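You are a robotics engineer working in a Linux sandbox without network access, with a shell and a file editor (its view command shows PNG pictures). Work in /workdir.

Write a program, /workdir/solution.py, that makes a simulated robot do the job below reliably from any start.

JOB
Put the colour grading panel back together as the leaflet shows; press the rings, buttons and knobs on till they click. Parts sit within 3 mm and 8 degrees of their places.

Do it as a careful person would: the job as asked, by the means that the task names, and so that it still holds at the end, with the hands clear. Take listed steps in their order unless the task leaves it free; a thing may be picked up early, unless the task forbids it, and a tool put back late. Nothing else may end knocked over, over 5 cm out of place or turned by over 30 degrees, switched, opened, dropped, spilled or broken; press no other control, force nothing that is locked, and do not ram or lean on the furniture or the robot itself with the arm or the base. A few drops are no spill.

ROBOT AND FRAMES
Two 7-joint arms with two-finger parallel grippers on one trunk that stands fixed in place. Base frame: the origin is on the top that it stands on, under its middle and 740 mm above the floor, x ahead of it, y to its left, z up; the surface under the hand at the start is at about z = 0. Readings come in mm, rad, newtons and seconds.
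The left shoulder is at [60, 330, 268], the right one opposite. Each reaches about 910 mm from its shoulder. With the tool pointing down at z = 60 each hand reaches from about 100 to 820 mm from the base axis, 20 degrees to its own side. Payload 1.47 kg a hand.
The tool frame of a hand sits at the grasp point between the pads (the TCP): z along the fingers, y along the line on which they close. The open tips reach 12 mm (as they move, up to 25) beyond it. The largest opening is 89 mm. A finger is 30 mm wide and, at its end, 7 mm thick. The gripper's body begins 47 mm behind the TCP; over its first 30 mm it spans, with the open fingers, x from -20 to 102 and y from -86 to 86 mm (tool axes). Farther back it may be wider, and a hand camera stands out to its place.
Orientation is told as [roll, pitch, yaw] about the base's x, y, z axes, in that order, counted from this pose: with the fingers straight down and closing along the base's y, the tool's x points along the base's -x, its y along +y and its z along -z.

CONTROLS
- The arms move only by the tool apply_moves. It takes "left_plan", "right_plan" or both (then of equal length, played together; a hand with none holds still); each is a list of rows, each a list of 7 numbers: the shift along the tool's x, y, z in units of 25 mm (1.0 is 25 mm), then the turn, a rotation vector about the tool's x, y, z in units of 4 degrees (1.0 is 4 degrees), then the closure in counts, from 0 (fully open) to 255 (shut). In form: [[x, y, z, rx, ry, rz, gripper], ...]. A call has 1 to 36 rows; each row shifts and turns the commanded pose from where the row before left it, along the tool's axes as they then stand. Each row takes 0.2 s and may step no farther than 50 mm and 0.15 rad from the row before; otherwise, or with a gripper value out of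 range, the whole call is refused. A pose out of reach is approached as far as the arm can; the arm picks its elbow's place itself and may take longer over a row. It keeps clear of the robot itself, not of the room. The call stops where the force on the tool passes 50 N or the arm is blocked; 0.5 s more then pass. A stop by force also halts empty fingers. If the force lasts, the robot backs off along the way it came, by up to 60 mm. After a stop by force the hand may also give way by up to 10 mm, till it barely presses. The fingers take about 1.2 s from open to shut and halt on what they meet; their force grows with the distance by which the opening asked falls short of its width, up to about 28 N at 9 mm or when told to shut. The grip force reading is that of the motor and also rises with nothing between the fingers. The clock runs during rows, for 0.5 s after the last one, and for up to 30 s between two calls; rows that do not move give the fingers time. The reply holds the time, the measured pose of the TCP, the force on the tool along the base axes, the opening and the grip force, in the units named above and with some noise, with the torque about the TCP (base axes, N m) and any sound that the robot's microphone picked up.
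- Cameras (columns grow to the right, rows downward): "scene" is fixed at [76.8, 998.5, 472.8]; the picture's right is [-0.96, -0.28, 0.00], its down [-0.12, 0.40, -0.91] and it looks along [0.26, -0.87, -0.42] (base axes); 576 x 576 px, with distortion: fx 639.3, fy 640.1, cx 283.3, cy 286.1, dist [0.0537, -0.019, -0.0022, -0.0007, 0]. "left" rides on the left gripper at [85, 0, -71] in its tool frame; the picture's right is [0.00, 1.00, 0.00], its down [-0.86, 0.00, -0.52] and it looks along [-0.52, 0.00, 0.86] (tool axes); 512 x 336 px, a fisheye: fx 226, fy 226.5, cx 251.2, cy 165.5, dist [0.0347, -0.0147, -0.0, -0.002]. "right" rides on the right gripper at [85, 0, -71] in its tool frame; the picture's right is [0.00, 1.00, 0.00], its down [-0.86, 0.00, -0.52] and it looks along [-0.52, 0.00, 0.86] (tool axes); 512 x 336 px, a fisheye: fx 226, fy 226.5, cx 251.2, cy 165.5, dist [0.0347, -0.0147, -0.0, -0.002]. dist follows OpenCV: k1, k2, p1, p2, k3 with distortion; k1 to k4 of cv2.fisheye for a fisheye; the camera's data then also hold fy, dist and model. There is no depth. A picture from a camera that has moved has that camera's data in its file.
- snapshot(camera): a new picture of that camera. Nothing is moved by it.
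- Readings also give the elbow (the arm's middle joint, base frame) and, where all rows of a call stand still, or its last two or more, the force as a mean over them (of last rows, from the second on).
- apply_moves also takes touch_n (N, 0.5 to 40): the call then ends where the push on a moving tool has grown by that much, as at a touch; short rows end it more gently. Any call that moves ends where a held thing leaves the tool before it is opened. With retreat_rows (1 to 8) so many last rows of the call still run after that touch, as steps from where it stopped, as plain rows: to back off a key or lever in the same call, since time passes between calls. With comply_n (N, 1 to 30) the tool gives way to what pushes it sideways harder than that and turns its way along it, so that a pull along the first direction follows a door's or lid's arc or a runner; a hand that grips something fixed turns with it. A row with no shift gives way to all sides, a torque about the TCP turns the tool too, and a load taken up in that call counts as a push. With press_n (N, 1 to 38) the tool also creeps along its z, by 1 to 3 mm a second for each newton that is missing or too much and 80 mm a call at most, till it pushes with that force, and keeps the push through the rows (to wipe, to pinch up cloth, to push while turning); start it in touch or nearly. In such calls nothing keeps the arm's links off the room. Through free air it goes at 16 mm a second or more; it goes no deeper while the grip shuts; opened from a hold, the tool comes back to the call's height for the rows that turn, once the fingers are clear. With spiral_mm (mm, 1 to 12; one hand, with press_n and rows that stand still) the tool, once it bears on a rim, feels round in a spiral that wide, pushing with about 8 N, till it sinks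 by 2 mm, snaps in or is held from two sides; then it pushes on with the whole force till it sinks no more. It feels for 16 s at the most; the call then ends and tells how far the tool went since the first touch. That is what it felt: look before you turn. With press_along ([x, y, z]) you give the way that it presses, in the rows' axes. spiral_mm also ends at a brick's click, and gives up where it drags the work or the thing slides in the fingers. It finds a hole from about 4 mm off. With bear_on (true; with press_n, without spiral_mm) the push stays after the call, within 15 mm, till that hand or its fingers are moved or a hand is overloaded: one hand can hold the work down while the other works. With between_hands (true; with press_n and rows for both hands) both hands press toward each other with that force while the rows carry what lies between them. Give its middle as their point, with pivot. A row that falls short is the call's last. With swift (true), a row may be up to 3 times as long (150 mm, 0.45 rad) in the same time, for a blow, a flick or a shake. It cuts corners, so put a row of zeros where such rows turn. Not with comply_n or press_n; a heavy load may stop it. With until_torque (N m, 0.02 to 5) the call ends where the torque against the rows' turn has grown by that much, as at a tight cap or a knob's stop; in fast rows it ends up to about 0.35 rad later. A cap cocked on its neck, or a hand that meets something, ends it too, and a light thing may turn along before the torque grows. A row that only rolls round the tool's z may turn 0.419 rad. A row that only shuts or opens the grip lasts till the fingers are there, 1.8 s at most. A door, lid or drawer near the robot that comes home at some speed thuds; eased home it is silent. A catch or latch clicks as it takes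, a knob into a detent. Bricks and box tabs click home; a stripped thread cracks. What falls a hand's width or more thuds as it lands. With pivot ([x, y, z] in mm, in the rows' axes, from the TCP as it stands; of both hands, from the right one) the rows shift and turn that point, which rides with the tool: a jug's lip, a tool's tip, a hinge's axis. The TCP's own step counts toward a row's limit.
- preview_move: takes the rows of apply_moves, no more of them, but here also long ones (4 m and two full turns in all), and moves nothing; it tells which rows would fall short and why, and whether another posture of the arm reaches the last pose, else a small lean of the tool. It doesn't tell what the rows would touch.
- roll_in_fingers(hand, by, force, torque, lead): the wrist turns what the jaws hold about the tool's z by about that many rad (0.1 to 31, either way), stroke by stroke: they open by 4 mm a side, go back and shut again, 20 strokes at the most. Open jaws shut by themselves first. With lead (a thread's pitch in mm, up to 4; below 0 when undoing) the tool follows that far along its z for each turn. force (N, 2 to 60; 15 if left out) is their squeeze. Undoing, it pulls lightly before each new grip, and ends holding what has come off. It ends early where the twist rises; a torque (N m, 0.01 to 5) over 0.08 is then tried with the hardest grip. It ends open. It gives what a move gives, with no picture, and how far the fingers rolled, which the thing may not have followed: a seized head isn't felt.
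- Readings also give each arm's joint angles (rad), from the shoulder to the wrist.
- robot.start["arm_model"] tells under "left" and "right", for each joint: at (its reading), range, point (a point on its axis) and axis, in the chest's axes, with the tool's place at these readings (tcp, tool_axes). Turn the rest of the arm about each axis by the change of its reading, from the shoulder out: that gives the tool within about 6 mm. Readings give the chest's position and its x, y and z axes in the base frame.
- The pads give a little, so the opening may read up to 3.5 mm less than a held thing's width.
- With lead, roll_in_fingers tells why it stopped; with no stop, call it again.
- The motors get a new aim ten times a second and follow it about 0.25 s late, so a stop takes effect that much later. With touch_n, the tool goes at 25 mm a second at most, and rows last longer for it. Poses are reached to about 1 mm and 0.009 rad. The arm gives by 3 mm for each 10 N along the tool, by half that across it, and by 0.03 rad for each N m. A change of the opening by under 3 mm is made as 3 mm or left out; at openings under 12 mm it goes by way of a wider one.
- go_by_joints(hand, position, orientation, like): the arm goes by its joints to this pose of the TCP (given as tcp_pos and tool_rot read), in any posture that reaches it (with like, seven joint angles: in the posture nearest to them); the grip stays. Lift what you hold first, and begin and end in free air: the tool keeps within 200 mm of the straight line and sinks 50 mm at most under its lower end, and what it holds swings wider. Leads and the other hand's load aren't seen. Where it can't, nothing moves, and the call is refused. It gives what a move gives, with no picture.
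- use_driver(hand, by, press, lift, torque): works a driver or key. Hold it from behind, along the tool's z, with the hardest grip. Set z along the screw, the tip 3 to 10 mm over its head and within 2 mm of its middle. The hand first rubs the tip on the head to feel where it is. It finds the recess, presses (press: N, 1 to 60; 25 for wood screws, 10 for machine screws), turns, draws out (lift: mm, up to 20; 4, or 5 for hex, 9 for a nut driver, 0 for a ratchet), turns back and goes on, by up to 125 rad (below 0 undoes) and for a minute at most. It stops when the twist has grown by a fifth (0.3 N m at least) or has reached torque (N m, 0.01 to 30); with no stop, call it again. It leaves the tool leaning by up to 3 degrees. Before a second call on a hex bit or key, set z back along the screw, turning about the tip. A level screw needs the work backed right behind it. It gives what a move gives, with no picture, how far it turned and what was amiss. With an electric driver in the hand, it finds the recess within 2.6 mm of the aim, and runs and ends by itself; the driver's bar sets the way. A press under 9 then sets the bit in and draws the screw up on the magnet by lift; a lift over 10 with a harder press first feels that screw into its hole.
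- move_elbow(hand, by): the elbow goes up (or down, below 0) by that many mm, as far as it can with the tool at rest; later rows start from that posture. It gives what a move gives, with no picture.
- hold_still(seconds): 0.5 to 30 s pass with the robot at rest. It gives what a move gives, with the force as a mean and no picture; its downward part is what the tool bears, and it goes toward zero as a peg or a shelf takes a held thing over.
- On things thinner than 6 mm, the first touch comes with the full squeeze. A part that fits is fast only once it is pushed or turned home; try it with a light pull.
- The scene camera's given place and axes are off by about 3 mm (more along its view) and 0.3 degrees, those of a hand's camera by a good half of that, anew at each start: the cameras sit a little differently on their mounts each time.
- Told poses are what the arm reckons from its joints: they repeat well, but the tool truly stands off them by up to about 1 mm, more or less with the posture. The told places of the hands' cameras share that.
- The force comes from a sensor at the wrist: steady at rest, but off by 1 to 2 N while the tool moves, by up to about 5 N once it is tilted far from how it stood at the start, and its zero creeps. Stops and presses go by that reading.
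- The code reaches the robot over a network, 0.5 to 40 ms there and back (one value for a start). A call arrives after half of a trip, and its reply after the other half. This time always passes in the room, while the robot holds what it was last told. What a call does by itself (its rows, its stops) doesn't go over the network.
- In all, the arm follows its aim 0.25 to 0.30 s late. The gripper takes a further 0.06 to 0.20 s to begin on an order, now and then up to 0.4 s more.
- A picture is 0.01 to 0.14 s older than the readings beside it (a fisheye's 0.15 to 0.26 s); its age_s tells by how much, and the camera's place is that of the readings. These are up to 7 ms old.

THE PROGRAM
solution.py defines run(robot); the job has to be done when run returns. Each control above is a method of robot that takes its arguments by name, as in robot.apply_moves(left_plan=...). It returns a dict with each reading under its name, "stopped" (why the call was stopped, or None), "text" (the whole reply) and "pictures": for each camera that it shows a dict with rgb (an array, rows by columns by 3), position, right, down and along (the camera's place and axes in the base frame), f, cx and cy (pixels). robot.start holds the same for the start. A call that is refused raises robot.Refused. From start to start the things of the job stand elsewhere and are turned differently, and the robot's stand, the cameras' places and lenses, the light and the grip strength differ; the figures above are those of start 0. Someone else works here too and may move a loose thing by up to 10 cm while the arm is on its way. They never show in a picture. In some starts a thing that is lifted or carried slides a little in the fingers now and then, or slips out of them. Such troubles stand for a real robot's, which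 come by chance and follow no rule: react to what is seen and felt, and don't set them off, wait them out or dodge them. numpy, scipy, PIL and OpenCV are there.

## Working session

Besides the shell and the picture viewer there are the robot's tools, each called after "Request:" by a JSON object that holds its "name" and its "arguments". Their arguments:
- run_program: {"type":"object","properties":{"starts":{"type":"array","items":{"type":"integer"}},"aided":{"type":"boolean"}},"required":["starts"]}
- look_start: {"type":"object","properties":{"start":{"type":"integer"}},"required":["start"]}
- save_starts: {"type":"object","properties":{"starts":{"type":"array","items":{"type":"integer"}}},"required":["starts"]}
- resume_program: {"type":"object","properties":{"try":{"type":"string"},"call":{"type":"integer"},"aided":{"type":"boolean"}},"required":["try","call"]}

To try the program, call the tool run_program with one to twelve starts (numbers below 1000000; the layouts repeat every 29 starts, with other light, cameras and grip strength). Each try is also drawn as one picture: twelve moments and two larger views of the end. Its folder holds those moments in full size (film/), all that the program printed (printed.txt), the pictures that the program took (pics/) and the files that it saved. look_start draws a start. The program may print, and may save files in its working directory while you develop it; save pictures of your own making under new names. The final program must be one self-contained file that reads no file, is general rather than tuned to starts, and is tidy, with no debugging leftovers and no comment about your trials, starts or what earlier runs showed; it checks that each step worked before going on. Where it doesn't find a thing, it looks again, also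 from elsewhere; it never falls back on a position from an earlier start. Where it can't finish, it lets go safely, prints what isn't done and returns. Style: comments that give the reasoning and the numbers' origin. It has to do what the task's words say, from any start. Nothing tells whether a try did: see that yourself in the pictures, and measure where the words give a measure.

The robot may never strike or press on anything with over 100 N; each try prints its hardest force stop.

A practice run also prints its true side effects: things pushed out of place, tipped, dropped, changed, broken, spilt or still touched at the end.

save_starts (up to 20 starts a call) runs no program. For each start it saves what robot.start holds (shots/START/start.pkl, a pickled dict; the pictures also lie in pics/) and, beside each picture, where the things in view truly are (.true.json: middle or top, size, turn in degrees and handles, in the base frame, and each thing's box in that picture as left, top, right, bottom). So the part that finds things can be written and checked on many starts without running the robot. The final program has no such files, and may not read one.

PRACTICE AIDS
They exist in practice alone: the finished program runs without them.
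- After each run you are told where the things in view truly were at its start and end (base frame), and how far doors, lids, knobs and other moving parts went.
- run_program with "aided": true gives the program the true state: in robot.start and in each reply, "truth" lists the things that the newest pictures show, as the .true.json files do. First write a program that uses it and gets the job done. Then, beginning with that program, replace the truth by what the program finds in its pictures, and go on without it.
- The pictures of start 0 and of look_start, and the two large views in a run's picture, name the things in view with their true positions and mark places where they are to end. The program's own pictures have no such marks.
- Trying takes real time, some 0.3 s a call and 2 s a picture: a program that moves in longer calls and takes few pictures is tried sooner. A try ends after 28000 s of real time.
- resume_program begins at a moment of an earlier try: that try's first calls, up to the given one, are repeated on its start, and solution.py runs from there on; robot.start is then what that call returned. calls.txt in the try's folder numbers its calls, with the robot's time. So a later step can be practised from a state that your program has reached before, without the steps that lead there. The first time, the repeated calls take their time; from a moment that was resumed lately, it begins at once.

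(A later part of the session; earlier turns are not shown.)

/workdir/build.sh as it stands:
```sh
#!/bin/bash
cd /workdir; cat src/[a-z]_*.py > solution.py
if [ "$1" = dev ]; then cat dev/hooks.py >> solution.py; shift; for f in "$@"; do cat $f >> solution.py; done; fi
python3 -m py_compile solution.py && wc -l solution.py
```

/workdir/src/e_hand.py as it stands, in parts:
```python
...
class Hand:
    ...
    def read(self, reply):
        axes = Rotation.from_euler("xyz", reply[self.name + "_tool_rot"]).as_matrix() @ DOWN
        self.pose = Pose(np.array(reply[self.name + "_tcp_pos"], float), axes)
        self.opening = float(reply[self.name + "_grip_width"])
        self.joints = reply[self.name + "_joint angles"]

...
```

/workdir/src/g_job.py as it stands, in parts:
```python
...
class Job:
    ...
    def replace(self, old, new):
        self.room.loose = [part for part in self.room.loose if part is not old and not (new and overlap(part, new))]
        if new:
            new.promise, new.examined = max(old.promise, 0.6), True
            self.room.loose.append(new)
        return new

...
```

```bash
cd /workdir && cat src/g_job.py dev/hooks.py
```

```text
# ---------------------------------------------------------------- the job
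SHAPES = {"ball": "ball", "ring": "ring", "button": "small", "knob": "small"}
# Where the TCP stands for the survey, 200 mm up with the camera ahead of it: each view takes in
# about 300 by 400 mm well, and they overlap.
SURVEY = {"left": [(235, 480), (455, 480), (455, 240), (235, 240)],
          "right": [(235, -240), (235, -480), (455, -480), (455, -240), (455, 0), (235, 0)]}


class Job:
    def __init__(self, robot):
        self.robot = robot
        self.left, self.right = self.hands = Hand(robot, "left"), Hand(robot, "right")
        self.seats = [Seat(kind, colour, uv) for kind in KIT for colour, uv in zip(KIT[kind], SEATS[kind])]
        self.room = None
        self.blanks = []       # spots that turned out to be no part

    # ------------------------------------------------------------ getting about
    def park(self, hand):
        """Out to its own side and up, where it is in nobody's way."""
        if hand.parked:
            return
        pose = Pose(np.array([260.0, 520.0 * hand.side, 260.0]), DOWN)
        pose.axes = attitude(hand.outward(pose))
        raised = hand.aim.shifted(UP * max(200 - hand.aim.point[2], 0))
        if not hand.held:
            hand.want_opening(OPEN)
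        hand.move([raised] + hand.sweep(raised, pose), exact=False)
        if norm(hand.pose.point - pose.point) > 20:
            self.robot.go_by_joints(hand=hand.name, position=list(pose.point),
                                    orientation=[0.0, 0.0, float(wrap(yaw_and_lean(pose.axes)[0]))])
            hand.play(hand.still())
        hand.parked = True

    def go(self, hand, options, opening=None, stages=lambda pose: [pose]):
        """Moves to the first of the options that the arm can reach, and returns it. stages(option)
        gives the pose to go to now, and those that have to be in reach after it."""
        self.park(self.left if hand is self.right else self.right)
        opening = (lambda option: hand.opening) if opening is None else opening
        for option in itertools.islice(options, 40):
            goal, *later = stages(option)
            route = self.room.route(hand, goal, opening(option))
            if route and hand.can_follow(route + later):
                if not hand.held:
                    hand.want_opening(opening(option))
                hand.move(route)
                return option
        raise Trouble(f"the {hand.name} hand finds no way there")

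    def view_of(self, hand, target, offset=np.zeros(3), height=95.0):
        self.go(hand, viewpoints(hand, self.room, target, offset, height), lambda pose: OPEN)
        return hand.look()

    # ------------------------------------------------------------ the survey
    def sweep_table(self, hand, places, height=200.0):
        self.park(self.left if hand is self.right else self.right)
        hand.want_opening(OPEN)
        views = []
        for place in places:
            raised = hand.aim.shifted(UP * max(height - hand.aim.point[2], 0))
            hand.move([raised] + hand.sweep(raised, Pose(at_height(place, height), attitude(np.pi))), exact=False)
            views.append(hand.look())
        return views

    def calibrate(self, hand, survey):
        """Fits the hand's camera mount to the panel's labels, seen with the hand turned both ways."""
        middle, views = self.room.panel.place((0, 0)), []
        for twist in (1.2, -1.2):
            poses = [Pose(at_height(middle - axes[:, 0] * 40, 130.0), axes) for axes in
                     (attitude(hand.outward(Pose(middle, DOWN)) + twist * share) for share in (1, 0.6, 0.2))]
            self.go(hand, poses)
            views.append(hand.look())
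        panel, agreed = settle_panel(self.room.panel, views + survey, (4, 2), camera=hand.camera)
        if agreed < 8:
            raise Trouble("the panel's labels don't agree with its place")
        self.room.panel = panel

    def read_plan(self):
        """Takes the colour of each seat from the leaflet's picture "from above"."""
        leaflet, views = self.room.leaflet, []
        for back, height in ((90, 150.0), (60, 120.0)):
            views.append(self.view_of(self.right, leaflet.place(leaflet.PLAN), -level(leaflet.yaw) * back, height))
            plan = read_leaflet(views[-1], find_leaflet(views, self.room.mat) or leaflet)
            if plan:
                for seat, colour in zip(self.seats, itertools.chain(*plan.values())):
                    seat.colour = colour
                return
        print("The leaflet's colours can't be made out; going by the kit's usual order.")

    def survey(self):
        views = {hand: [] for hand in self.hands}
        for height in (200.0, 260.0):
            for hand in self.hands:
                views[hand] += self.sweep_table(hand, SURVEY[hand.name], height)
                hand.camera.balance(views[hand])
            every = views[self.left] + views[self.right]
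            mat, panel = find_mat(every), find_panel(every)
            leaflet = mat and find_leaflet(every, mat)
            if leaflet and panel:
                break
        else:
            raise Trouble("the mat, the panel or the leaflet is not to be found")
        self.room = Room(mat, panel, leaflet, self.seats)
        self.calibrate(self.right, views[self.right])
        self.read_plan()
        self.calibrate(self.left, views[self.left])
        self.room.mat = fit_mat_edges(mat, every, 8)
        self.note_parts(every)
        # A ball may lie on its stand; a stand without its ball shows as a round spot that is no part.
        self.room.stands = [part.middle for part in self.room.loose if part.kind == "ball" and
                            self.room.mat.outside(part.middle) < -20] + find_stands(every, self.room)

    def note_parts(self, views, on_panel=False):
        """Replaces what is known of the loose parts by what these views show, where they show it well."""
        room = self.room
        found = find_parts(views, room, False)
        if on_panel:
            found += find_parts(views, room, True, room.seated())
        found = [part for part in found
                 if part.promise > 0.6 or all(norm((part.middle - blank)[:2]) > 10 for blank in self.blanks)]
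        room.loose = found + [old for old in room.loose if not any(overlap(old, part) for part in found) and not any(
            view.steepness(old.middle) > 0.85 for view in best_views(views, old.middle, 1))]

    # ------------------------------------------------------------ finding a part again
    def nearest_hand(self, point):
        return min(self.hands, key=lambda hand: hand.radius(point))

    def look_round(self, point, hand=None):
        """Looks over the place where something was last seen."""
        hand = hand or self.nearest_hand(point)
        self.note_parts([self.view_of(hand, at_height(point, MAT_TOP), height=150.0)], on_panel=True)

    def candidates(self, seat):
        """The loose things that may be this seat's part, the likeliest first."""
        def rating(part):
            if (part.kind, part.colour) == (seat.kind, seat.colour):
                return part.promise + 2 * part.examined
            pale = part.colour in ("white", "silver")
            alike = (seat.kind, seat.colour) in kinds_for(SHAPES[part.kind], "pale" if pale else part.colour)
            return 0.5 * min(part.promise, 0.7) - 0.3 * part.share if alike and not part.examined else -1

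        return sorted((part for part in self.room.loose if rating(part) > 0), key=rating, reverse=True)

    def searches(self, seat):
        """Ever wider searches for a part that isn't where it was; yields after each."""
        lost = self.last_seen
        if lost is not None:
            hand = self.nearest_hand(lost)
            views = []
            for offset in [np.zeros(3)] + [level(a) * 110 for a in np.arange(4) * np.pi / 2]:
                with contextlib.suppress(Trouble):
                    views.append(self.view_of(hand, at_height(lost, MAT_TOP) + offset, height=150.0))
                    self.note_parts(views[-1:], on_panel=True)
                    yield
        hands = self.hands if SIZE[seat.kind][0] > 20 else self.hands[::-1]
        for hand in hands:
            self.note_parts(self.sweep_table(hand, SURVEY[hand.name]), on_panel=True)
            yield
        for hand in hands:
            for x, y in itertools.product((130, 330, 530, -10), (90, 270, 450, 630)):
                with contextlib.suppress(Trouble):
                    self.look_round(np.array([x, y * hand.side, 0.0]), hand)
                    yield

    # ------------------------------------------------------------ picking
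    def replace(self, old, new):
        self.room.loose = [part for part in self.room.loose if part is not old and not (new and overlap(part, new))]
        if new:
            new.promise, new.examined = max(old.promise, 0.6), True
            self.room.loose.append(new)
        return new

    def examine(self, hand, part):
        """Looks at a part from close by until its kind and pose are clear. None if it isn't there."""
        views, fit, offset = [], None, np.zeros(3)
        for count in range(1, 5):
            guess = fit if fit and fit.share > 0.1 else part
            views.append(self.view_of(hand, guess.middle, offset))
            fit = identify(SHAPES[part.kind], guess.middle, 9 if count > 1 else 12, views, self.room)
            if fit is None or fit.share < (-0.12 if count == 1 else -0.04):
                fit = None
                break
            end_seen = turn_top_out(fit)
            if end_seen and (count > 2 or (fit.share > (0.2 if count == 1 else 0.1)
                                           and (fit.tilt() < 0.02 and fit.lead > 5 or count == 2))):
                break
            # Next from the side: a lying part along its axis, from the end that the mat's rim leaves free.
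            toward = at_height(unit(fit.axes[:2, 2]), 0.0) if 0.2 < fit.tilt() < 2.9 else level(count * 2.1)
            if abs(fit.axes[2, 2]) < 0.6:
                toward *= max((1, -1), key=lambda sign: min(abs(self.room.mat.outside(fit.middle + sign * 20 * toward)), 9)
                              * (self.room.height(fit.middle + sign * 20 * toward) < fit.middle[2] - 4)
                              + hand.radius(fit.middle + sign * 130 * toward).clip(0, 300) / 50) * (-1) ** (count - 1)
            offset = toward * (130 if abs(fit.axes[2, 2]) < 0.6 else 70 * (-1) ** (count - 1))
        if fit is None:
            self.blanks.append(part.middle)
        return self.replace(part, fit)

    def reaches(self, hand, seat):
        return 215 < hand.radius(self.room.panel.place(seat.uv)) < 680

    def hand_for(self, part, seat):
        """The hand that takes a part: if it can, one that also reaches the seat."""
        def cost(hand):
            other = self.left if hand is self.right else self.right
            reach = hand.radius(part.middle)
            awkward = reach > 640 or other.radius(part.middle) < 230 or (part.middle[0] < 150 and part.middle[1] * hand.side < 0)
            return reach + 2000 * awkward + 1000 * (not self.reaches(hand, seat)) + 60 * hand.parked

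        return min(self.hands, key=cost)

    def pick(self, hand, part, seat, failed):
        """Takes the examined part and lifts it. Returns the grasp."""
        def choices():
            return grasps(hand, self.room, part, self.reaches(hand, seat), failed)

        for _ in range(3):
            grasp = self.go(hand, choices(), lambda g: g.opening, lambda g: [g.pose.back(HOVER), g.pose])
            # From here the part is seen closest, and a last time before the fingers come down on it.
            view = hand.look()
            now = identify(SHAPES[part.kind], part.middle, 6, [view], self.room)
            if now is None or now.share < min(part.share - 0.2, 0.1):
                self.replace(part, None)
                raise Trouble(f"the {part.colour} {part.kind} is no longer where it was")
            moved = norm((now.middle - part.middle)[:2]) > 2.5 and now.share > 0.15
            now = fit_part(part.kind, part.colour, now.middle if moved else part.middle, 4,
                           [view] + ([] if moved else part.views), self.room)
            turn_top_out(now)
            same = not differ(part.kind, (part.middle, part.axes), (now.middle, now.axes))
            shift, part = now.middle - part.middle, self.replace(part, now)
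            if same:
                break
        else:
            raise Trouble(f"the {part.colour} {part.kind} looks different each time")
        goal = grasp.pose.shifted(shift)
        failed.append(grasp)
        if norm(shift) > 1:
            hand.move([goal.back(HOVER - 10)])
        if hand.feel(goal) and norm(hand.pose.point - goal.point) > 1.5:
            raise Trouble("the fingers met something on the way down")
        hand.set_opening(0)
        if abs(hand.opening - grasp.width) > 3:
            raise Trouble(f"the fingers closed to {hand.opening:.1f} mm, not on the {part.kind}")
        failed.pop()
        # The fingers centre the part and square it up.
        held = hand.aim.holds(part)
        held.middle[1] = 0.0
        if held.kind != "ball":
            square = np.abs(held.axes[1]).argmax() if held.kind == "button" or abs(held.axes[1, 2]) > 0.7 else None
            borne = unit(held.axes[1] * [1, 1, 0]) if square is None else np.eye(3)[square] * np.sign(held.axes[1, square])
            held.axes = turn(swing(held.axes @ borne, np.array([0, 1.0, 0]))) @ held.axes
        hand.held = held
        self.room.loose.remove(part)
        hand.move([hand.aim.back(8).shifted(UP * 12)], exact=False)
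        return grasp

    def let_go(self, hand, gap=12):
        """Opens the fingers a little and lifts them clear. Returns the part as it was held."""
        part, hand.held = hand.pose.carries(hand.held), None
        hand.set_opening(hand.opening + gap)
        hand.move([hand.aim.shifted(UP * 28)], exact=False)
        return part

    def set_down(self, hand, seat):
        """Sets the held part down on a free spot of the mat, upright if it can, to take it anew."""
        taker = hand if self.reaches(hand, seat) else self.left if hand is self.right else self.right
        spots = free_spots(hand, self.room, taker, self.room.panel.place(seat.uv))
        pose = self.go(hand, spots, stages=lambda pose: [pose.shifted(UP * 12), pose])
        hand.feel(pose.shifted(-UP * 0.5), 3.5, 1.5)
        part = self.let_go(hand, 14)
        part.middle[2], part.promise = MAT_TOP + SIZE[part.kind][1], 1.5
        self.room.loose.append(part)
        self.last_seen = part.middle

    # ------------------------------------------------------------ seating
    def sight_panel(self, hand, view):
        """Corrects the panel's place by the labels in this view, which also takes out the error
        that the arm has in this posture. False if they don't fit."""
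        cover = self.room.seated() + ([hand.pose.carries(hand.held)] if hand.held else [])
        for slacks in ((2.5, 1.5), (10, 2)):
            panel, agreed = settle_panel(self.room.panel, [view], slacks, cover)
            if agreed >= 2:
                self.room.panel = panel
                return True
        return False

    def find_panel_again(self, hand):
        middle = self.room.panel.place((0, 0))
        views = self.sweep_table(hand, [(x, np.clip(middle[1] + y, *sorted((-150 * hand.side, 480 * hand.side))))
                                        for x, y in ((270, -100), (440, -100), (440, 100), (270, 100))])
        self.room.panel = find_panel(views, self.room.seated()) or self.room.panel

    def insert(self, hand, seat):
        """Carries the held part to its seat and puts it on. False if it has to be taken anew."""
        kind = seat.kind
        high = SIZE[kind][1]
        # How far above home the part is when it can first touch; for a ball, when the tips are
        # 1.5 mm over the collar.
        first_touch = (POSTS["ring"][1] + 1.5 + GRIP_DEPTH[kind] if kind == "ball" else POSTS[kind][1] + high) - SEATED[kind]
        pose = self.go(hand, seatings(hand, self.room, seat),
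                       stages=lambda pose: [pose.shifted(UP * (first_touch + 18)), pose])
        view = hand.look()
        if not self.sight_panel(hand, view):
            self.find_panel_again(hand)
            raise Trouble("the panel isn't where it was")
        taken, seen = hand.held, fit_held(hand.held, view)
        if seen:
            slid = norm(seen.middle - taken.middle)
            if slid > 4 or (kind != "ball" and norm(seen.axes[:2, 2]) > 0.12):
                hand.held = seen
                return False
            if slid > 1.5:
                hand.held = taken.moved(seen.middle, taken.axes)
        axes = pose.axes
        if kind == "button":
            axes = attitude(self.room.panel.yaw + np.round((yaw_and_lean(axes)[0] - self.room.panel.yaw) / (np.pi / 2)) * np.pi / 2)
        home = Pose(seat.part(self.room.panel).middle - axes @ hand.held.middle, axes)
        hand.move([home.shifted(UP * (first_touch + 4))])
        self.last_seen = home.point
        if kind == "ball":
            hand.feel(home.shifted(UP * first_touch), stride=1.5)
            self.let_go(hand)
            return True

        def entered():
            return hand.pose.point[2] - home.point[2] < first_touch / 2 + 0.7

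        hand.feel(home.shifted(-UP * 3), 5, 1.5)
        clicked = False
        if entered() and kind != "ring":
            clicked = hand.press(22)
        if not clicked and (kind != "ring" or not entered()):
            clicked = hand.press(12 if kind == "ring" else 19, spiral=3.5)
            if not clicked and not entered():
                hand.move([hand.aim.shifted(UP * 25)], exact=False)
                return False
        place = hand.pose.carries(hand.held).middle
        self.let_go(hand)
        seat.filled = clicked or self.press_home(hand, seat, place)
        return True

    def press_home(self, hand, seat, place):
        """Presses on the top of a part that is on its seat but hasn't clicked: on a ring with a
        finger on each side of the ball, else with the fingers shut."""
        opening = 41 if seat.kind == "ring" else 0
        axes = attitude(yaw_and_lean(hand.aim.axes)[0])
        top = Pose(at_height(place, SEATED[seat.kind] + 1.5 + SIZE[seat.kind][1] + tip_reach(opening)), axes)
        for newtons in (23, 32):
            hand.want_opening(opening)
            hand.move([top.shifted(UP * 12)] + [top.shifted(UP * 12)] * 3)
            hand.move([top.shifted(UP * 3)])
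            clicked = hand.press(newtons)
            hand.move([hand.aim.shifted(UP * 18)], exact=False)
            if clicked:
                return True
        return False

    def sits(self, seat, views):
        """Whether the views show the right part upright on this seat."""
        part = seat.part(self.room.panel)
        views = best_views(views, part.middle, 2)
        if not views:
            return False
        top = part.middle + UP * SIZE[seat.kind][1] * (0.7 if seat.kind == "ball" else 1)
        colour = colour_at(top, {"ball": (5, 10), "ring": (23, 25)}.get(seat.kind, (6, 7)), views[:1])
        return colour == ("pale" if seat.colour in ("white", "silver") else seat.colour)

    def recover(self, hand, seat):
        """After a mishap: gets the hand clear, with nothing in it."""
        if hand.held and hand.opening > 6:
            hand.play(hand.still())
            with contextlib.suppress(Trouble):
                hand.move([hand.aim.shifted(UP * 25)], exact=False)
                self.set_down(hand, seat)
        if hand.held and hand.opening <= 6:
            self.last_seen, hand.held = hand.pose.point, None
        if not hand.held:
            if hand.pose.point[2] < 90:
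                hand.set_opening(hand.opening + 12)
                hand.move([hand.aim.back(30)], exact=False)

    def fill(self, seat):
        """Gets this seat's part onto it, whatever it takes on the way."""
        failed, searches, self.last_seen = [], None, None
        for _ in range(14):
            hand = None
            try:
                while not self.candidates(seat):
                    searches = searches or self.searches(seat)
                    if next(searches, "ended") == "ended":
                        return
                part = self.candidates(seat)[0]
                if part.promise > 0.45:
                    self.last_seen, searches = part.middle, None
                hand = self.hand_for(part, seat)
                part = self.examine(hand, part)
                if not part or (part.kind, part.colour) != (seat.kind, seat.colour):
                    continue
                grasp = self.pick(hand, part, seat, failed)
                if not (grasp.direct and self.insert(hand, seat)):
                    self.set_down(hand, seat)
                elif seat.kind == "ball":
                    seat.filled = self.sits(seat, [hand.look()])
            except Trouble as trouble:
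                print(f"{seat.colour} {seat.kind}: {trouble}")
                for hand in self.hands:
                    with contextlib.suppress(Trouble):
                        self.recover(hand, seat)
                if any(hand.held for hand in self.hands):
                    raise
            if seat.filled:
                return

    def assemble(self):
        self.survey()
        for kind in KIT:
            todo = [seat for seat in self.seats if seat.kind == kind]
            # From the side where the parts lie, so that no ball is carried over an empty well.
            source = np.mean([part.middle for part in self.room.loose if part.kind == kind] or [np.zeros(3)], 0)
            for seat in sorted(todo, key=lambda seat: norm(self.room.panel.place(seat.uv) - source)):
                if kind != "ring" or any(s.filled for s in self.seats if s.kind == "ball" and s.uv == seat.uv):
                    self.fill(seat)


def run(robot):
    job = Job(robot)
    try:
        job.assemble()
    except (Trouble, robot.Refused) as trouble:
        print("Stopped:", trouble)
    for hand in job.hands:
        with contextlib.suppress(Trouble, robot.Refused):
            job.park(hand)
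    missing = [f"{seat.colour} {seat.kind}" for seat in job.seats if not seat.filled]
    print("Not done: " + ", ".join(missing) if missing else "The panel is put together.")


# ======================= dev hooks
import pickle as _pk, time as _tm, traceback as _tb
_LOG = []
_CLK = [0.0, 0]
def _f(v):
    if isinstance(v, Part): return f"<{v.colour} {v.kind} {v.middle.round(1)} T{np.degrees(v.tilt()):.0f} sh{v.share:.2f} ld{v.lead:.0f} pr{v.promise:.2f}>"
    if isinstance(v, Pose):
        y, l = yaw_and_lean(v.axes); return f"<{v.point.round(1)} y{np.degrees(y):.0f} l{np.degrees(norm(l)):.0f}>"
    if isinstance(v, Grasp): return f"<grasp {_f(v.pose)} w{v.width} o{v.opening} d{v.direct}>"
    if isinstance(v, Seat): return f"<seat {v.colour} {v.kind} {v.uv[0]:.0f}>"
    if isinstance(v, Hand): return v.name
    if isinstance(v, np.ndarray): return str(v.round(1))
    if isinstance(v, (bool, np.bool_, int, float, str)) or v is None: return str(v)
    return '.'
def _say(*a): print(f"[{_CLK[0]:6.1f} #{_CLK[1]}]", *a)
def _wrap(owner, name):
    fn = getattr(owner, name) if owner else globals()[name]
    def w(*a, **k):
        t = _tm.process_time()
        r = fn(*a, **k)
        _say(name, *[x for x in map(_f, a) if x != '.'], '->', _f(r), f'({_tm.process_time()-t:.1f}s)')
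        return r
    if owner: setattr(owner, name, w)
    else: globals()[name] = w
for _n in ('examine', 'pick', 'set_down', 'insert', 'press_home', 'sits', 'go', 'look_round', 'recover'): _wrap(Job, _n)
_wrap(None, 'fit_held')
_np0 = Job.note_parts
def _np(self, *a, **k):
    _np0(self, *a, **k); _say('loose:', *map(_f, self.room.loose))
Job.note_parts = _np
_sp0 = Job.sight_panel
def _sp(self, hand, view):
    old = self.room.panel; r = _sp0(self, hand, view); p = self.room.panel
    _say('sight', r, p.middle.round(2), round(np.degrees(p.yaw), 2), 'd', (p.middle - old.middle).round(2), 'labels', len(read_labels(view, p, 1.5, self.room.seated())))
    return r
Job.sight_panel = _sp
_sv0 = Job.survey
def _sv(self):
    _sv0(self); r = self.room
    _say('mat', r.mat.middle.round(1), 'panel', r.panel.middle.round(1), round(np.degrees(r.panel.yaw), 1), 'leaf', r.leaflet.foot.round(), 'stands', np.round(r.stands).tolist(), [s.colour[0] for s in self.seats])
    _LOG.append(dict(room=((r.mat.middle, r.mat.yaw), (r.panel.middle, r.panel.yaw), (r.leaflet.foot, r.leaflet.yaw)), cams={h.name: (h.camera.mount, h.camera.gains) for h in self.hands}))
Job.survey = _sv
_look0 = Hand.look
def _look(self):
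    pic = self.robot.snapshot(camera=self.name)["pictures"][self.name]
    d = dict(pic); d['rgb'] = np.array(d['rgb']); d.update(hand=self.name, tcp=self.pose.point, R=self.pose.axes, width=self.opening, tag='run', call=_CLK[1], held=self.held and (self.held.kind, self.held.colour, self.held.middle, self.held.axes))
    _LOG.append(d)
    return View(pic, self.pose.point, self.pose.axes, self.opening, self.camera)
Hand.look = _look
class _Robot:
    def __init__(s, r): s.r = r; s.start = r.start; s.Refused = r.Refused; s.prev = 0
    def __getattr__(s, n):
        fn = getattr(s.r, n)
        def w(**k):
            _CLK[1] += 1
            r = fn(**k); _CLK[0] = r.get('clock', _CLK[0])
            if n == 'preview_move' and 'short' in r['text']: _say('  preview', r['text'][:150])
            if n == 'apply_moves':
                h = 'left' if 'left_plan' in k else 'right'; o = {a: b for a, b in k.items() if 'plan' not in a}
                ex = [l for l in r['text'].split('\n') if any(w in l for w in ('heard', 'short', 'went since'))]
                if o or r['stopped'] or ex: _say('  call', h, o, r[h + '_tcp_pos'], 'F', r[h + '_ft_force'], 'w', r[h + '_grip_width'], str(r['stopped'])[:110], *[e[:150] for e in ex])
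            return r
        return w
_run0 = run
def run(robot):
    t = _tm.time()
    try: (globals().get('experiment') or _run0)(_Robot(robot))
    except Exception: _tb.print_exc(); print(_tb.format_exc())
    _pk.dump(_LOG, open('log.pkl', 'wb'))
    print('clock %.0f calls %d pics %d real %.0f cpu %.0f' % (_CLK[0], _CLK[1], len(_LOG), _tm.time() - t, _tm.process_time()))
```

```bash
cd /workdir && python3 - <<'E'
p='src/g_job.py'
s=open(p).read()
s=s.replace("""        self.blanks = []       # spots that turned out to be no part
""","""        self.blanks = []       # spots that turned out to be no part
        self.last_seen = None  # where the part in work was last
""")
open(p,'w').write(s)
E
./build.sh dev; cat x/data.py; cat tr.py; cat mont.py; ls runs
```

```text
2023 solution.py
import sys,glob,pickle,os,time
sys.path.insert(0,'/workdir'); 
from mont import mont
from tr import truth
for f in sorted(glob.glob('/workdir/src/[a-f]_*.py')): exec(compile(open(f).read(),f,'exec'))
SETS={int(f.split('start')[1].split('/')[0]):f for f in glob.glob('/workdir/runs/00[78]_start*/log.pkl')}
def loadset(s):
    log=pickle.load(open(SETS[s],'rb')); mounts={'left':Camera(),'right':Camera()}; V=[]
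    for d in log:
        v=View(d,d['tcp'],d['R'],d['width'],mounts[d['hand']]); v.tag=d['tag']; v.hand=d['hand']; V.append(v)
    for h in mounts: mounts[h].balance([v for v in V if v.hand==h and v.tag=='survey'])
    return V,mounts

def fullset(s):
    V,m=loadset(s); a,b,c=pickle.load(open('/workdir/x/stage1.pkl','rb'))[s]
    for h in m: m[h].mount[:]=c[h]
    return V,Plate(*a,MAT_HALF,MAT_TOP),Plate(*b,PANEL_HALF,PANEL_TOP)
def ground_of(s,mat,pan): return Ground(mat,pan,Leaflet(*pickle.load(open('/workdir/x/leaf.pkl','rb'))[s]))
import json,glob
def truth(s):
    out=[]
    for f in sorted(glob.glob(f'/workdir/shots/{s}/pics/000_*.true.json')):
        for t in json.load(open(f))['things']:
            if not any(o['name']==t['name'] and o['centre']==t['centre'] for o in out): out.append(t)
    return out
if __name__=='__main__':
  for s in range(29):
    T=truth(s)
    print(s,len(T),' | '.join(f"{''.join(w[:2] for w in t['name'].replace('panel ','').split())} {int(t['centre'][0])},{int(t['centre'][1])},{int(t['centre'][2])}"+(f" T{t['tilt']}" if t['tilt'] else '')+(f" y{t['yaw']}" if 'grad' in t['name'] else '') for t in sorted(T,key=lambda t:t['name'].split()[::-1])))
import sys,cv2,numpy as np
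def mont(files,cols,out,scale=1.0,labels=None):
    ims=[cv2.imread(f) if isinstance(f,str) else f for f in files]
    ims=[cv2.resize(i,None,fx=scale,fy=scale,interpolation=cv2.INTER_CUBIC if scale>1 else cv2.INTER_AREA) for i in ims]
    h=max(i.shape[0] for i in ims); w=max(i.shape[1] for i in ims)
    rows=(len(ims)+cols-1)//cols
    M=np.zeros((rows*h,cols*w,3),np.uint8)
    for k,i in enumerate(ims):
        i=i.copy()
        if i.ndim==2: i=cv2.cvtColor(i,cv2.COLOR_GRAY2BGR)
        if labels: cv2.putText(i,str(labels[k]),(3,14),0,0.5,(0,255,255),1)
        M[k//cols*h:k//cols*h+i.shape[0],k%cols*w:k%cols*w+i.shape[1]]=i
    cv2.imwrite(out,M)
if __name__=='__main__':
    mont(sys.argv[4:],int(sys.argv[1]),sys.argv[3],float(sys.argv[2]),[f[-28:] for f in sys.argv[4:]])
003_start0
004_start0
005_start0
006_start0
007_start15
007_start26
007_start7
007_start8
008_start0
008_start11
008_start17
008_start18
008_start19
008_start2
008_start23
008_start3
008_start4
008_start5
008_start6
008_start9
009_start0
```

Request:
{"name": "run_program", "arguments": {"starts": [1,5]}}

```text
start 1: the program ran to its end; ended at 760 s after 556 calls; force stops 0; side effects: none; picture: runs/010_start1/film.png
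truly, at the start (base frame, mm): grading panel middle [340.0, 0.0, 33.0], turned -90.0 degrees; teal trackball middle [190.0, 162.0, 32.0], turned 7.0 degrees; white trackball middle [445.0, 245.0, 33.0], turned -90.0 degrees; orange trackball middle [275.0, 245.0, 33.0], turned -90.0 degrees; trackball ring middle [270.0, 335.0, 17.0], turned -90.0 degrees; trackball ring middle [360.0, 245.0, 17.0], turned -90.0 degrees; trackball ring middle [450.0, 351.0, 17.0], turned 170.0 degrees; silver panel knob middle [407.0, -326.0, 19.0], turned 65.0 degrees; silver panel knob middle [363.0, -339.0, 19.0], turned 165.0 degrees; red panel knob middle [488.0, -330.0, 19.0], turned -32.0 degrees; green panel knob middle [158.0, -397.0, 9.0], turned -131.0 degrees; blue panel knob middle [516.0, -240.0, 19.0], turned -36.0 degrees; silver panel knob middle [515.0, -381.0, 19.0], turned -30.0 degrees; white panel button middle [314.0, -219.0, 16.0], turned 21.0 degrees; yellow panel button middle [300.0, -404.0, 16.0], turned -107.0 degrees; red panel button middle [207.0, -344.0, 16.0], turned -175.0 degrees
truly, at the end (base frame, mm): grading panel middle [338.0, -1.0, 33.0], turned -90.0 degrees; teal trackball middle [294.0, 115.0, 42.0], turned 67.0 degrees; white trackball middle [293.0, 0.0, 42.0], turned -114.0 degrees; orange trackball middle [292.0, -115.0, 42.0], turned -151.0 degrees; trackball ring middle [292.0, 0.0, 51.0], turned -170.0 degrees; trackball ring middle [292.0, -115.0, 51.0], turned -111.0 degrees; trackball ring middle [293.0, 115.0, 51.0], turned 109.0 degrees; silver panel knob middle [409.0, -141.0, 53.0], turned 84.0 degrees; silver panel knob middle [411.0, 139.0, 53.0], turned -96.0 degrees; red panel knob middle [411.0, 27.0, 53.0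], turned 27.0 degrees; green panel knob middle [410.0, -29.0, 53.0], turned -26.0 degrees; blue panel knob middle [410.0, -85.0, 53.0], turned 62.0 degrees; silver panel knob middle [411.0, 83.0, 53.0], turned 28.0 degrees; white panel button middle [360.0, -113.0, 51.0], turned 89.0 degrees; yellow panel button middle [361.0, 55.0, 51.0], turned -90.0 degrees; red panel button middle [360.0, -1.0, 51.0], turned -90.0 degrees
0.5   41. ] y-110 l0> w20.0 o33.0 dTrue> (0.6s)
[ 712.9 #531] go right -> <[411.6  83.7  74.9] y-50 l0> (0.1s)
[ 712.9 #532] sight True [338.95   1.57] 269.57 d [0.24 1.01] labels 6
[ 712.9 #532] fit_held <silver knob [ 0.1  0.  22.1] T180 sh0.00 ld0 pr0.00> -> <silver knob [-1.1  0.4 23.4] T178 sh0.00 ld0 pr0.00> (0.1s)
[ 715.9 #534]   call right {'touch_n': 5} [411.1, 85.3, 84.7] F [-0.1, 0.3, -0.3] w 19.6 stopped in row 7 (right hand): the force on the tool changed by as much as was asked; the commanded pose now l
[ 720.0 #535]   call right {'press_n': 19, 'spiral_mm': 3.5} [410.8, 83.7, 73.8] F [0.8, 0.6, -1.6] w 19.6 stopped in row 2 (right hand): it sank and bears again, or is held from two sides; the commanded pose is now t the right tool went since the first touch: [-0.3, -1.8, -11.0] heard: snap
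[ 722.2 #537] insert right <seat silver knob -84> -> True (0.3s)
[ 725.9 #539] go right -> <[ 297.8 -393.9   95. ] y-140 l0> (0.1s)
[ 725.9 #540] examine right <silver knob [ 363.  -339.4   18.8] T0 sh0.37 ld10 pr1.19> -> <silver knob [ 362.9 -338.9   18.8] T0 sh0.46 ld8 pr1.19> (0.3s)
[ 727.7 #542] go right -> <grasp <[ 362.9 -338.9   41. ] y-125 l0> w20.0 o33.0 dTrue> (0.0s)
[ 731.1 #544]   call right {'touch_n': 4.5} [363.0, -338.6, 41.9] F [-0.4, 0.5, -0.6] w 32.8 None
[ 733.4 #546] pick right <silver knob [ 362.9 -338.9   18.8] T0 sh0.46 ld8 pr1.19> <seat silver knob -140> -> <grasp <[ 362.9 -338.9   41. ] y-125 l0> w20.0 o33.0 dTrue> (0.6s)
[ 737.5 #548] go right -> <[411.9 141.1  75.6] y-25 l0> (0.1s)
[ 737.5 #549] sight True [ 3.3831e+02 -1.2000e-01] 269.21 d [-0.64 -1.68] labels 5
[ 737.5 #549] fit_held <silver knob [-0.1  0.  22.8] T180 sh0.00 ld0 pr0.00> -> <silver knob [-0.4 -0.1 23.7] T177 sh0.00 ld0 pr0.00> (0.1s)
[ 741.9 #551]   call right {'touch_n': 5} [411.8, 139.7, 77.2] F [-0.3, 0.4, 0.3] w 20.0 stopped in row 12 (right hand): the force on the tool changed by as much as was asked; the commanded pose now 
[ 745.5 #552]   call right {'touch_n': 22, 'retreat_rows': 1} [412.2, 139.4, 73.5] F [-0.3, 0.2, 5.1] w 20.0 None
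[ 751.7 #553]   call right {'press_n': 19, 'spiral_mm': 3.5} [411.7, 138.3, 70.1] F [0.3, 2.4, -0.3] w 20.0 stopped in row 2 (right hand): it sank and bears again, or is held from two sides; the commanded pose is now t the right tool went since the first touch: [-0.4, -1.3, -3.2] heard: snap
[ 753.9 #555] insert right <seat silver knob -140> -> True (0.3s)
Not done: green button
clock 760 calls 556 pics 122 real 1190 cpu 62

start 5: the program ran to its end; ended at 1098 s after 672 calls; force stops 0; side effects: none; picture: runs/010_start5/film.png
truly, at the start (base frame, mm): grading panel middle [339.0, 40.0, 33.0], turned -15.0 degrees; teal trackball middle [360.0, 335.0, 33.0], turned -90.0 degrees; white trackball middle [445.0, 245.0, 33.0], turned -90.0 degrees; orange trackball middle [275.0, 245.0, 33.0], turned -90.0 degrees; trackball ring middle [270.0, 335.0, 17.0], turned -90.0 degrees; trackball ring middle [360.0, 245.0, 17.0], turned -90.0 degrees; trackball ring middle [450.0, 335.0, 17.0], turned -90.0 degrees; silver panel knob middle [473.0, -324.0, 19.0], turned -20.0 degrees; silver panel knob middle [341.0, -336.0, 19.0], turned 117.0 degrees; red panel knob middle [348.0, -294.0, 19.0], turned -140.0 degrees; green panel knob middle [276.0, -349.0, 19.0], turned -168.0 degrees; blue panel knob middle [501.0, -248.0, 19.0], turned 146.0 degrees; silver panel knob middle [437.0, -387.0, 19.0], turned 11.0 degrees; white panel button middle [223.0, -330.0, 16.0], turned 175.0 degrees; yellow panel button middle [116.0, -451.0, 6.0], turned -83.0 degrees; red panel button middle [237.0, -258.0, 16.0], turned 15.0 degrees
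truly, at the end (base frame, mm): grading panel middle [336.0, 37.0, 33.0], turned -14.0 degrees; teal trackball middle [213.0, 20.0, 42.0], turned 9.0 degrees; white trackball middle [325.0, -8.0, 42.0], turned -142.0 degrees; orange trackball middle [436.0, -36.0, 42.0], turned -49.0 degrees; trackball ring middle [325.0, -8.0, 51.0], turned -150.0 degrees; trackball ring middle [436.0, -36.0, 51.0], turned -91.0 degrees; trackball ring middle [213.0, 20.0, 51.0], turned -132.0 degrees; silver panel knob middle [489.0, 73.0, 53.0], turned 103.0 degrees; silver panel knob middle [272.0, 127.0, 70.0], turned -15.0 degrees; red panel knob middle [326.0, 113.0, 53.0], turned -80.0 degrees; green panel knob middle [381.0, 100.0, 53.0], turned -127.0 degrees; blue panel knob middle [435.0, 86.0, 53.0], turned -173.0 degrees; silver panel knob middle [272.0, 127.0, 53.0], turned 81.0 degrees; white panel button middle [450.0, 31.0, 51.0], turned 166.0 degrees; yellow panel button middle [287.0, 72.0, 51.0], turned 76.0 degrees; red panel button middle [341.0, 58.0, 51.0], turned -14.0 degrees
he left hand finds no way there
[ 899.0 #641] recover left <seat silver knob -140> -> None (0.0s)
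[ 899.0 #641] recover right <seat silver knob -140> -> None (0.0s)
[ 930.6 #643] go left -> <[406.4  52.5  95. ] y-167 l0> (0.1s)
[ 932.6 #646] go left -> <[439.9 156.2  95. ] y163 l0> (0.0s)
[ 932.6 #647] examine left <silver knob [489.   72.3  52.8] T0 sh0.27 ld15 pr0.60> -> <silver knob [489.   73.2  52.8] T0 sh0.32 ld17 pr0.60> (0.9s)
silver knob: the left hand finds no way there
[ 932.6 #647] recover left <seat silver knob -140> -> None (0.0s)
[ 932.6 #647] recover right <seat silver knob -140> -> None (0.0s)
[ 963.8 #649] go left -> <[407.5  97.3  95. ] y164 l0> (0.0s)
[ 965.7 #652] go left -> <[418.5 119.1  95. ] y-166 l0> (0.0s)
[ 965.7 #653] examine left <silver knob [489.   73.2  52.8] T0 sh0.32 ld17 pr0.60> -> <silver knob [488.8  73.1  52.8] T0 sh0.32 ld14 pr0.60> (0.8s)
silver knob: the left hand finds no way there
[ 965.7 #653] recover left <seat silver knob -140> -> None (0.0s)
[ 965.7 #653] recover right <seat silver knob -140> -> None (0.0s)
[ 997.4 #655] go left -> <[406.2  53.1  95. ] y-166 l0> (0.1s)
[ 999.7 #658] go left -> <[412.4  62.1  95. ] y-136 l0> (0.1s)
[ 999.7 #659] examine left <silver knob [488.8  73.1  52.8] T0 sh0.32 ld14 pr0.60> -> <silver knob [488.4  72.7  54. ] T5 sh0.21 ld20 pr0.60> (0.8s)
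silver knob: the left hand finds no way there
[ 999.7 #659] recover left <seat silver knob -140> -> None (0.0s)
[ 999.7 #659] recover right <seat silver knob -140> -> None (0.0s)
[1031.3 #661] go left -> <[426.9  14.   95. ] y-136 l0> (0.0s)
[1033.3 #664] go left -> <[478.8  56.8  95. ] y-106 l0> (0.0s)
[1033.3 #665] examine left <silver knob [488.4  72.7  54. ] T5 sh0.21 ld20 pr0.60> -> <silver knob [488.6  72.6  52.8] T0 sh0.29 ld18 pr0.60> (0.9s)
silver knob: the left hand finds no way there
[1033.3 #665] recover left <seat silver knob -140> -> None (0.0s)
[1033.3 #665] recover right <seat silver knob -140> -> None (0.0s)
[1064.9 #667] go left -> <[427.  14.  95.] y-136 l0> (0.0s)
[1067.2 #670] go left -> <[402.2 119.5  95. ] y-166 l0> (0.1s)
[1067.2 #671] examine left <silver knob [488.6  72.6  52.8] T0 sh0.29 ld18 pr0.60> -> <silver knob [488.6  72.5  52.8] T0 sh0.31 ld16 pr0.60> (0.7s)
silver knob: the left hand finds no way there
[1067.2 #671] recover left <seat silver knob -140> -> None (0.0s)
[1067.2 #671] recover right <seat silver knob -140> -> None (0.0s)
Not done: silver knob
clock 1098 calls 672 pics 152 real 1759 cpu 264
```

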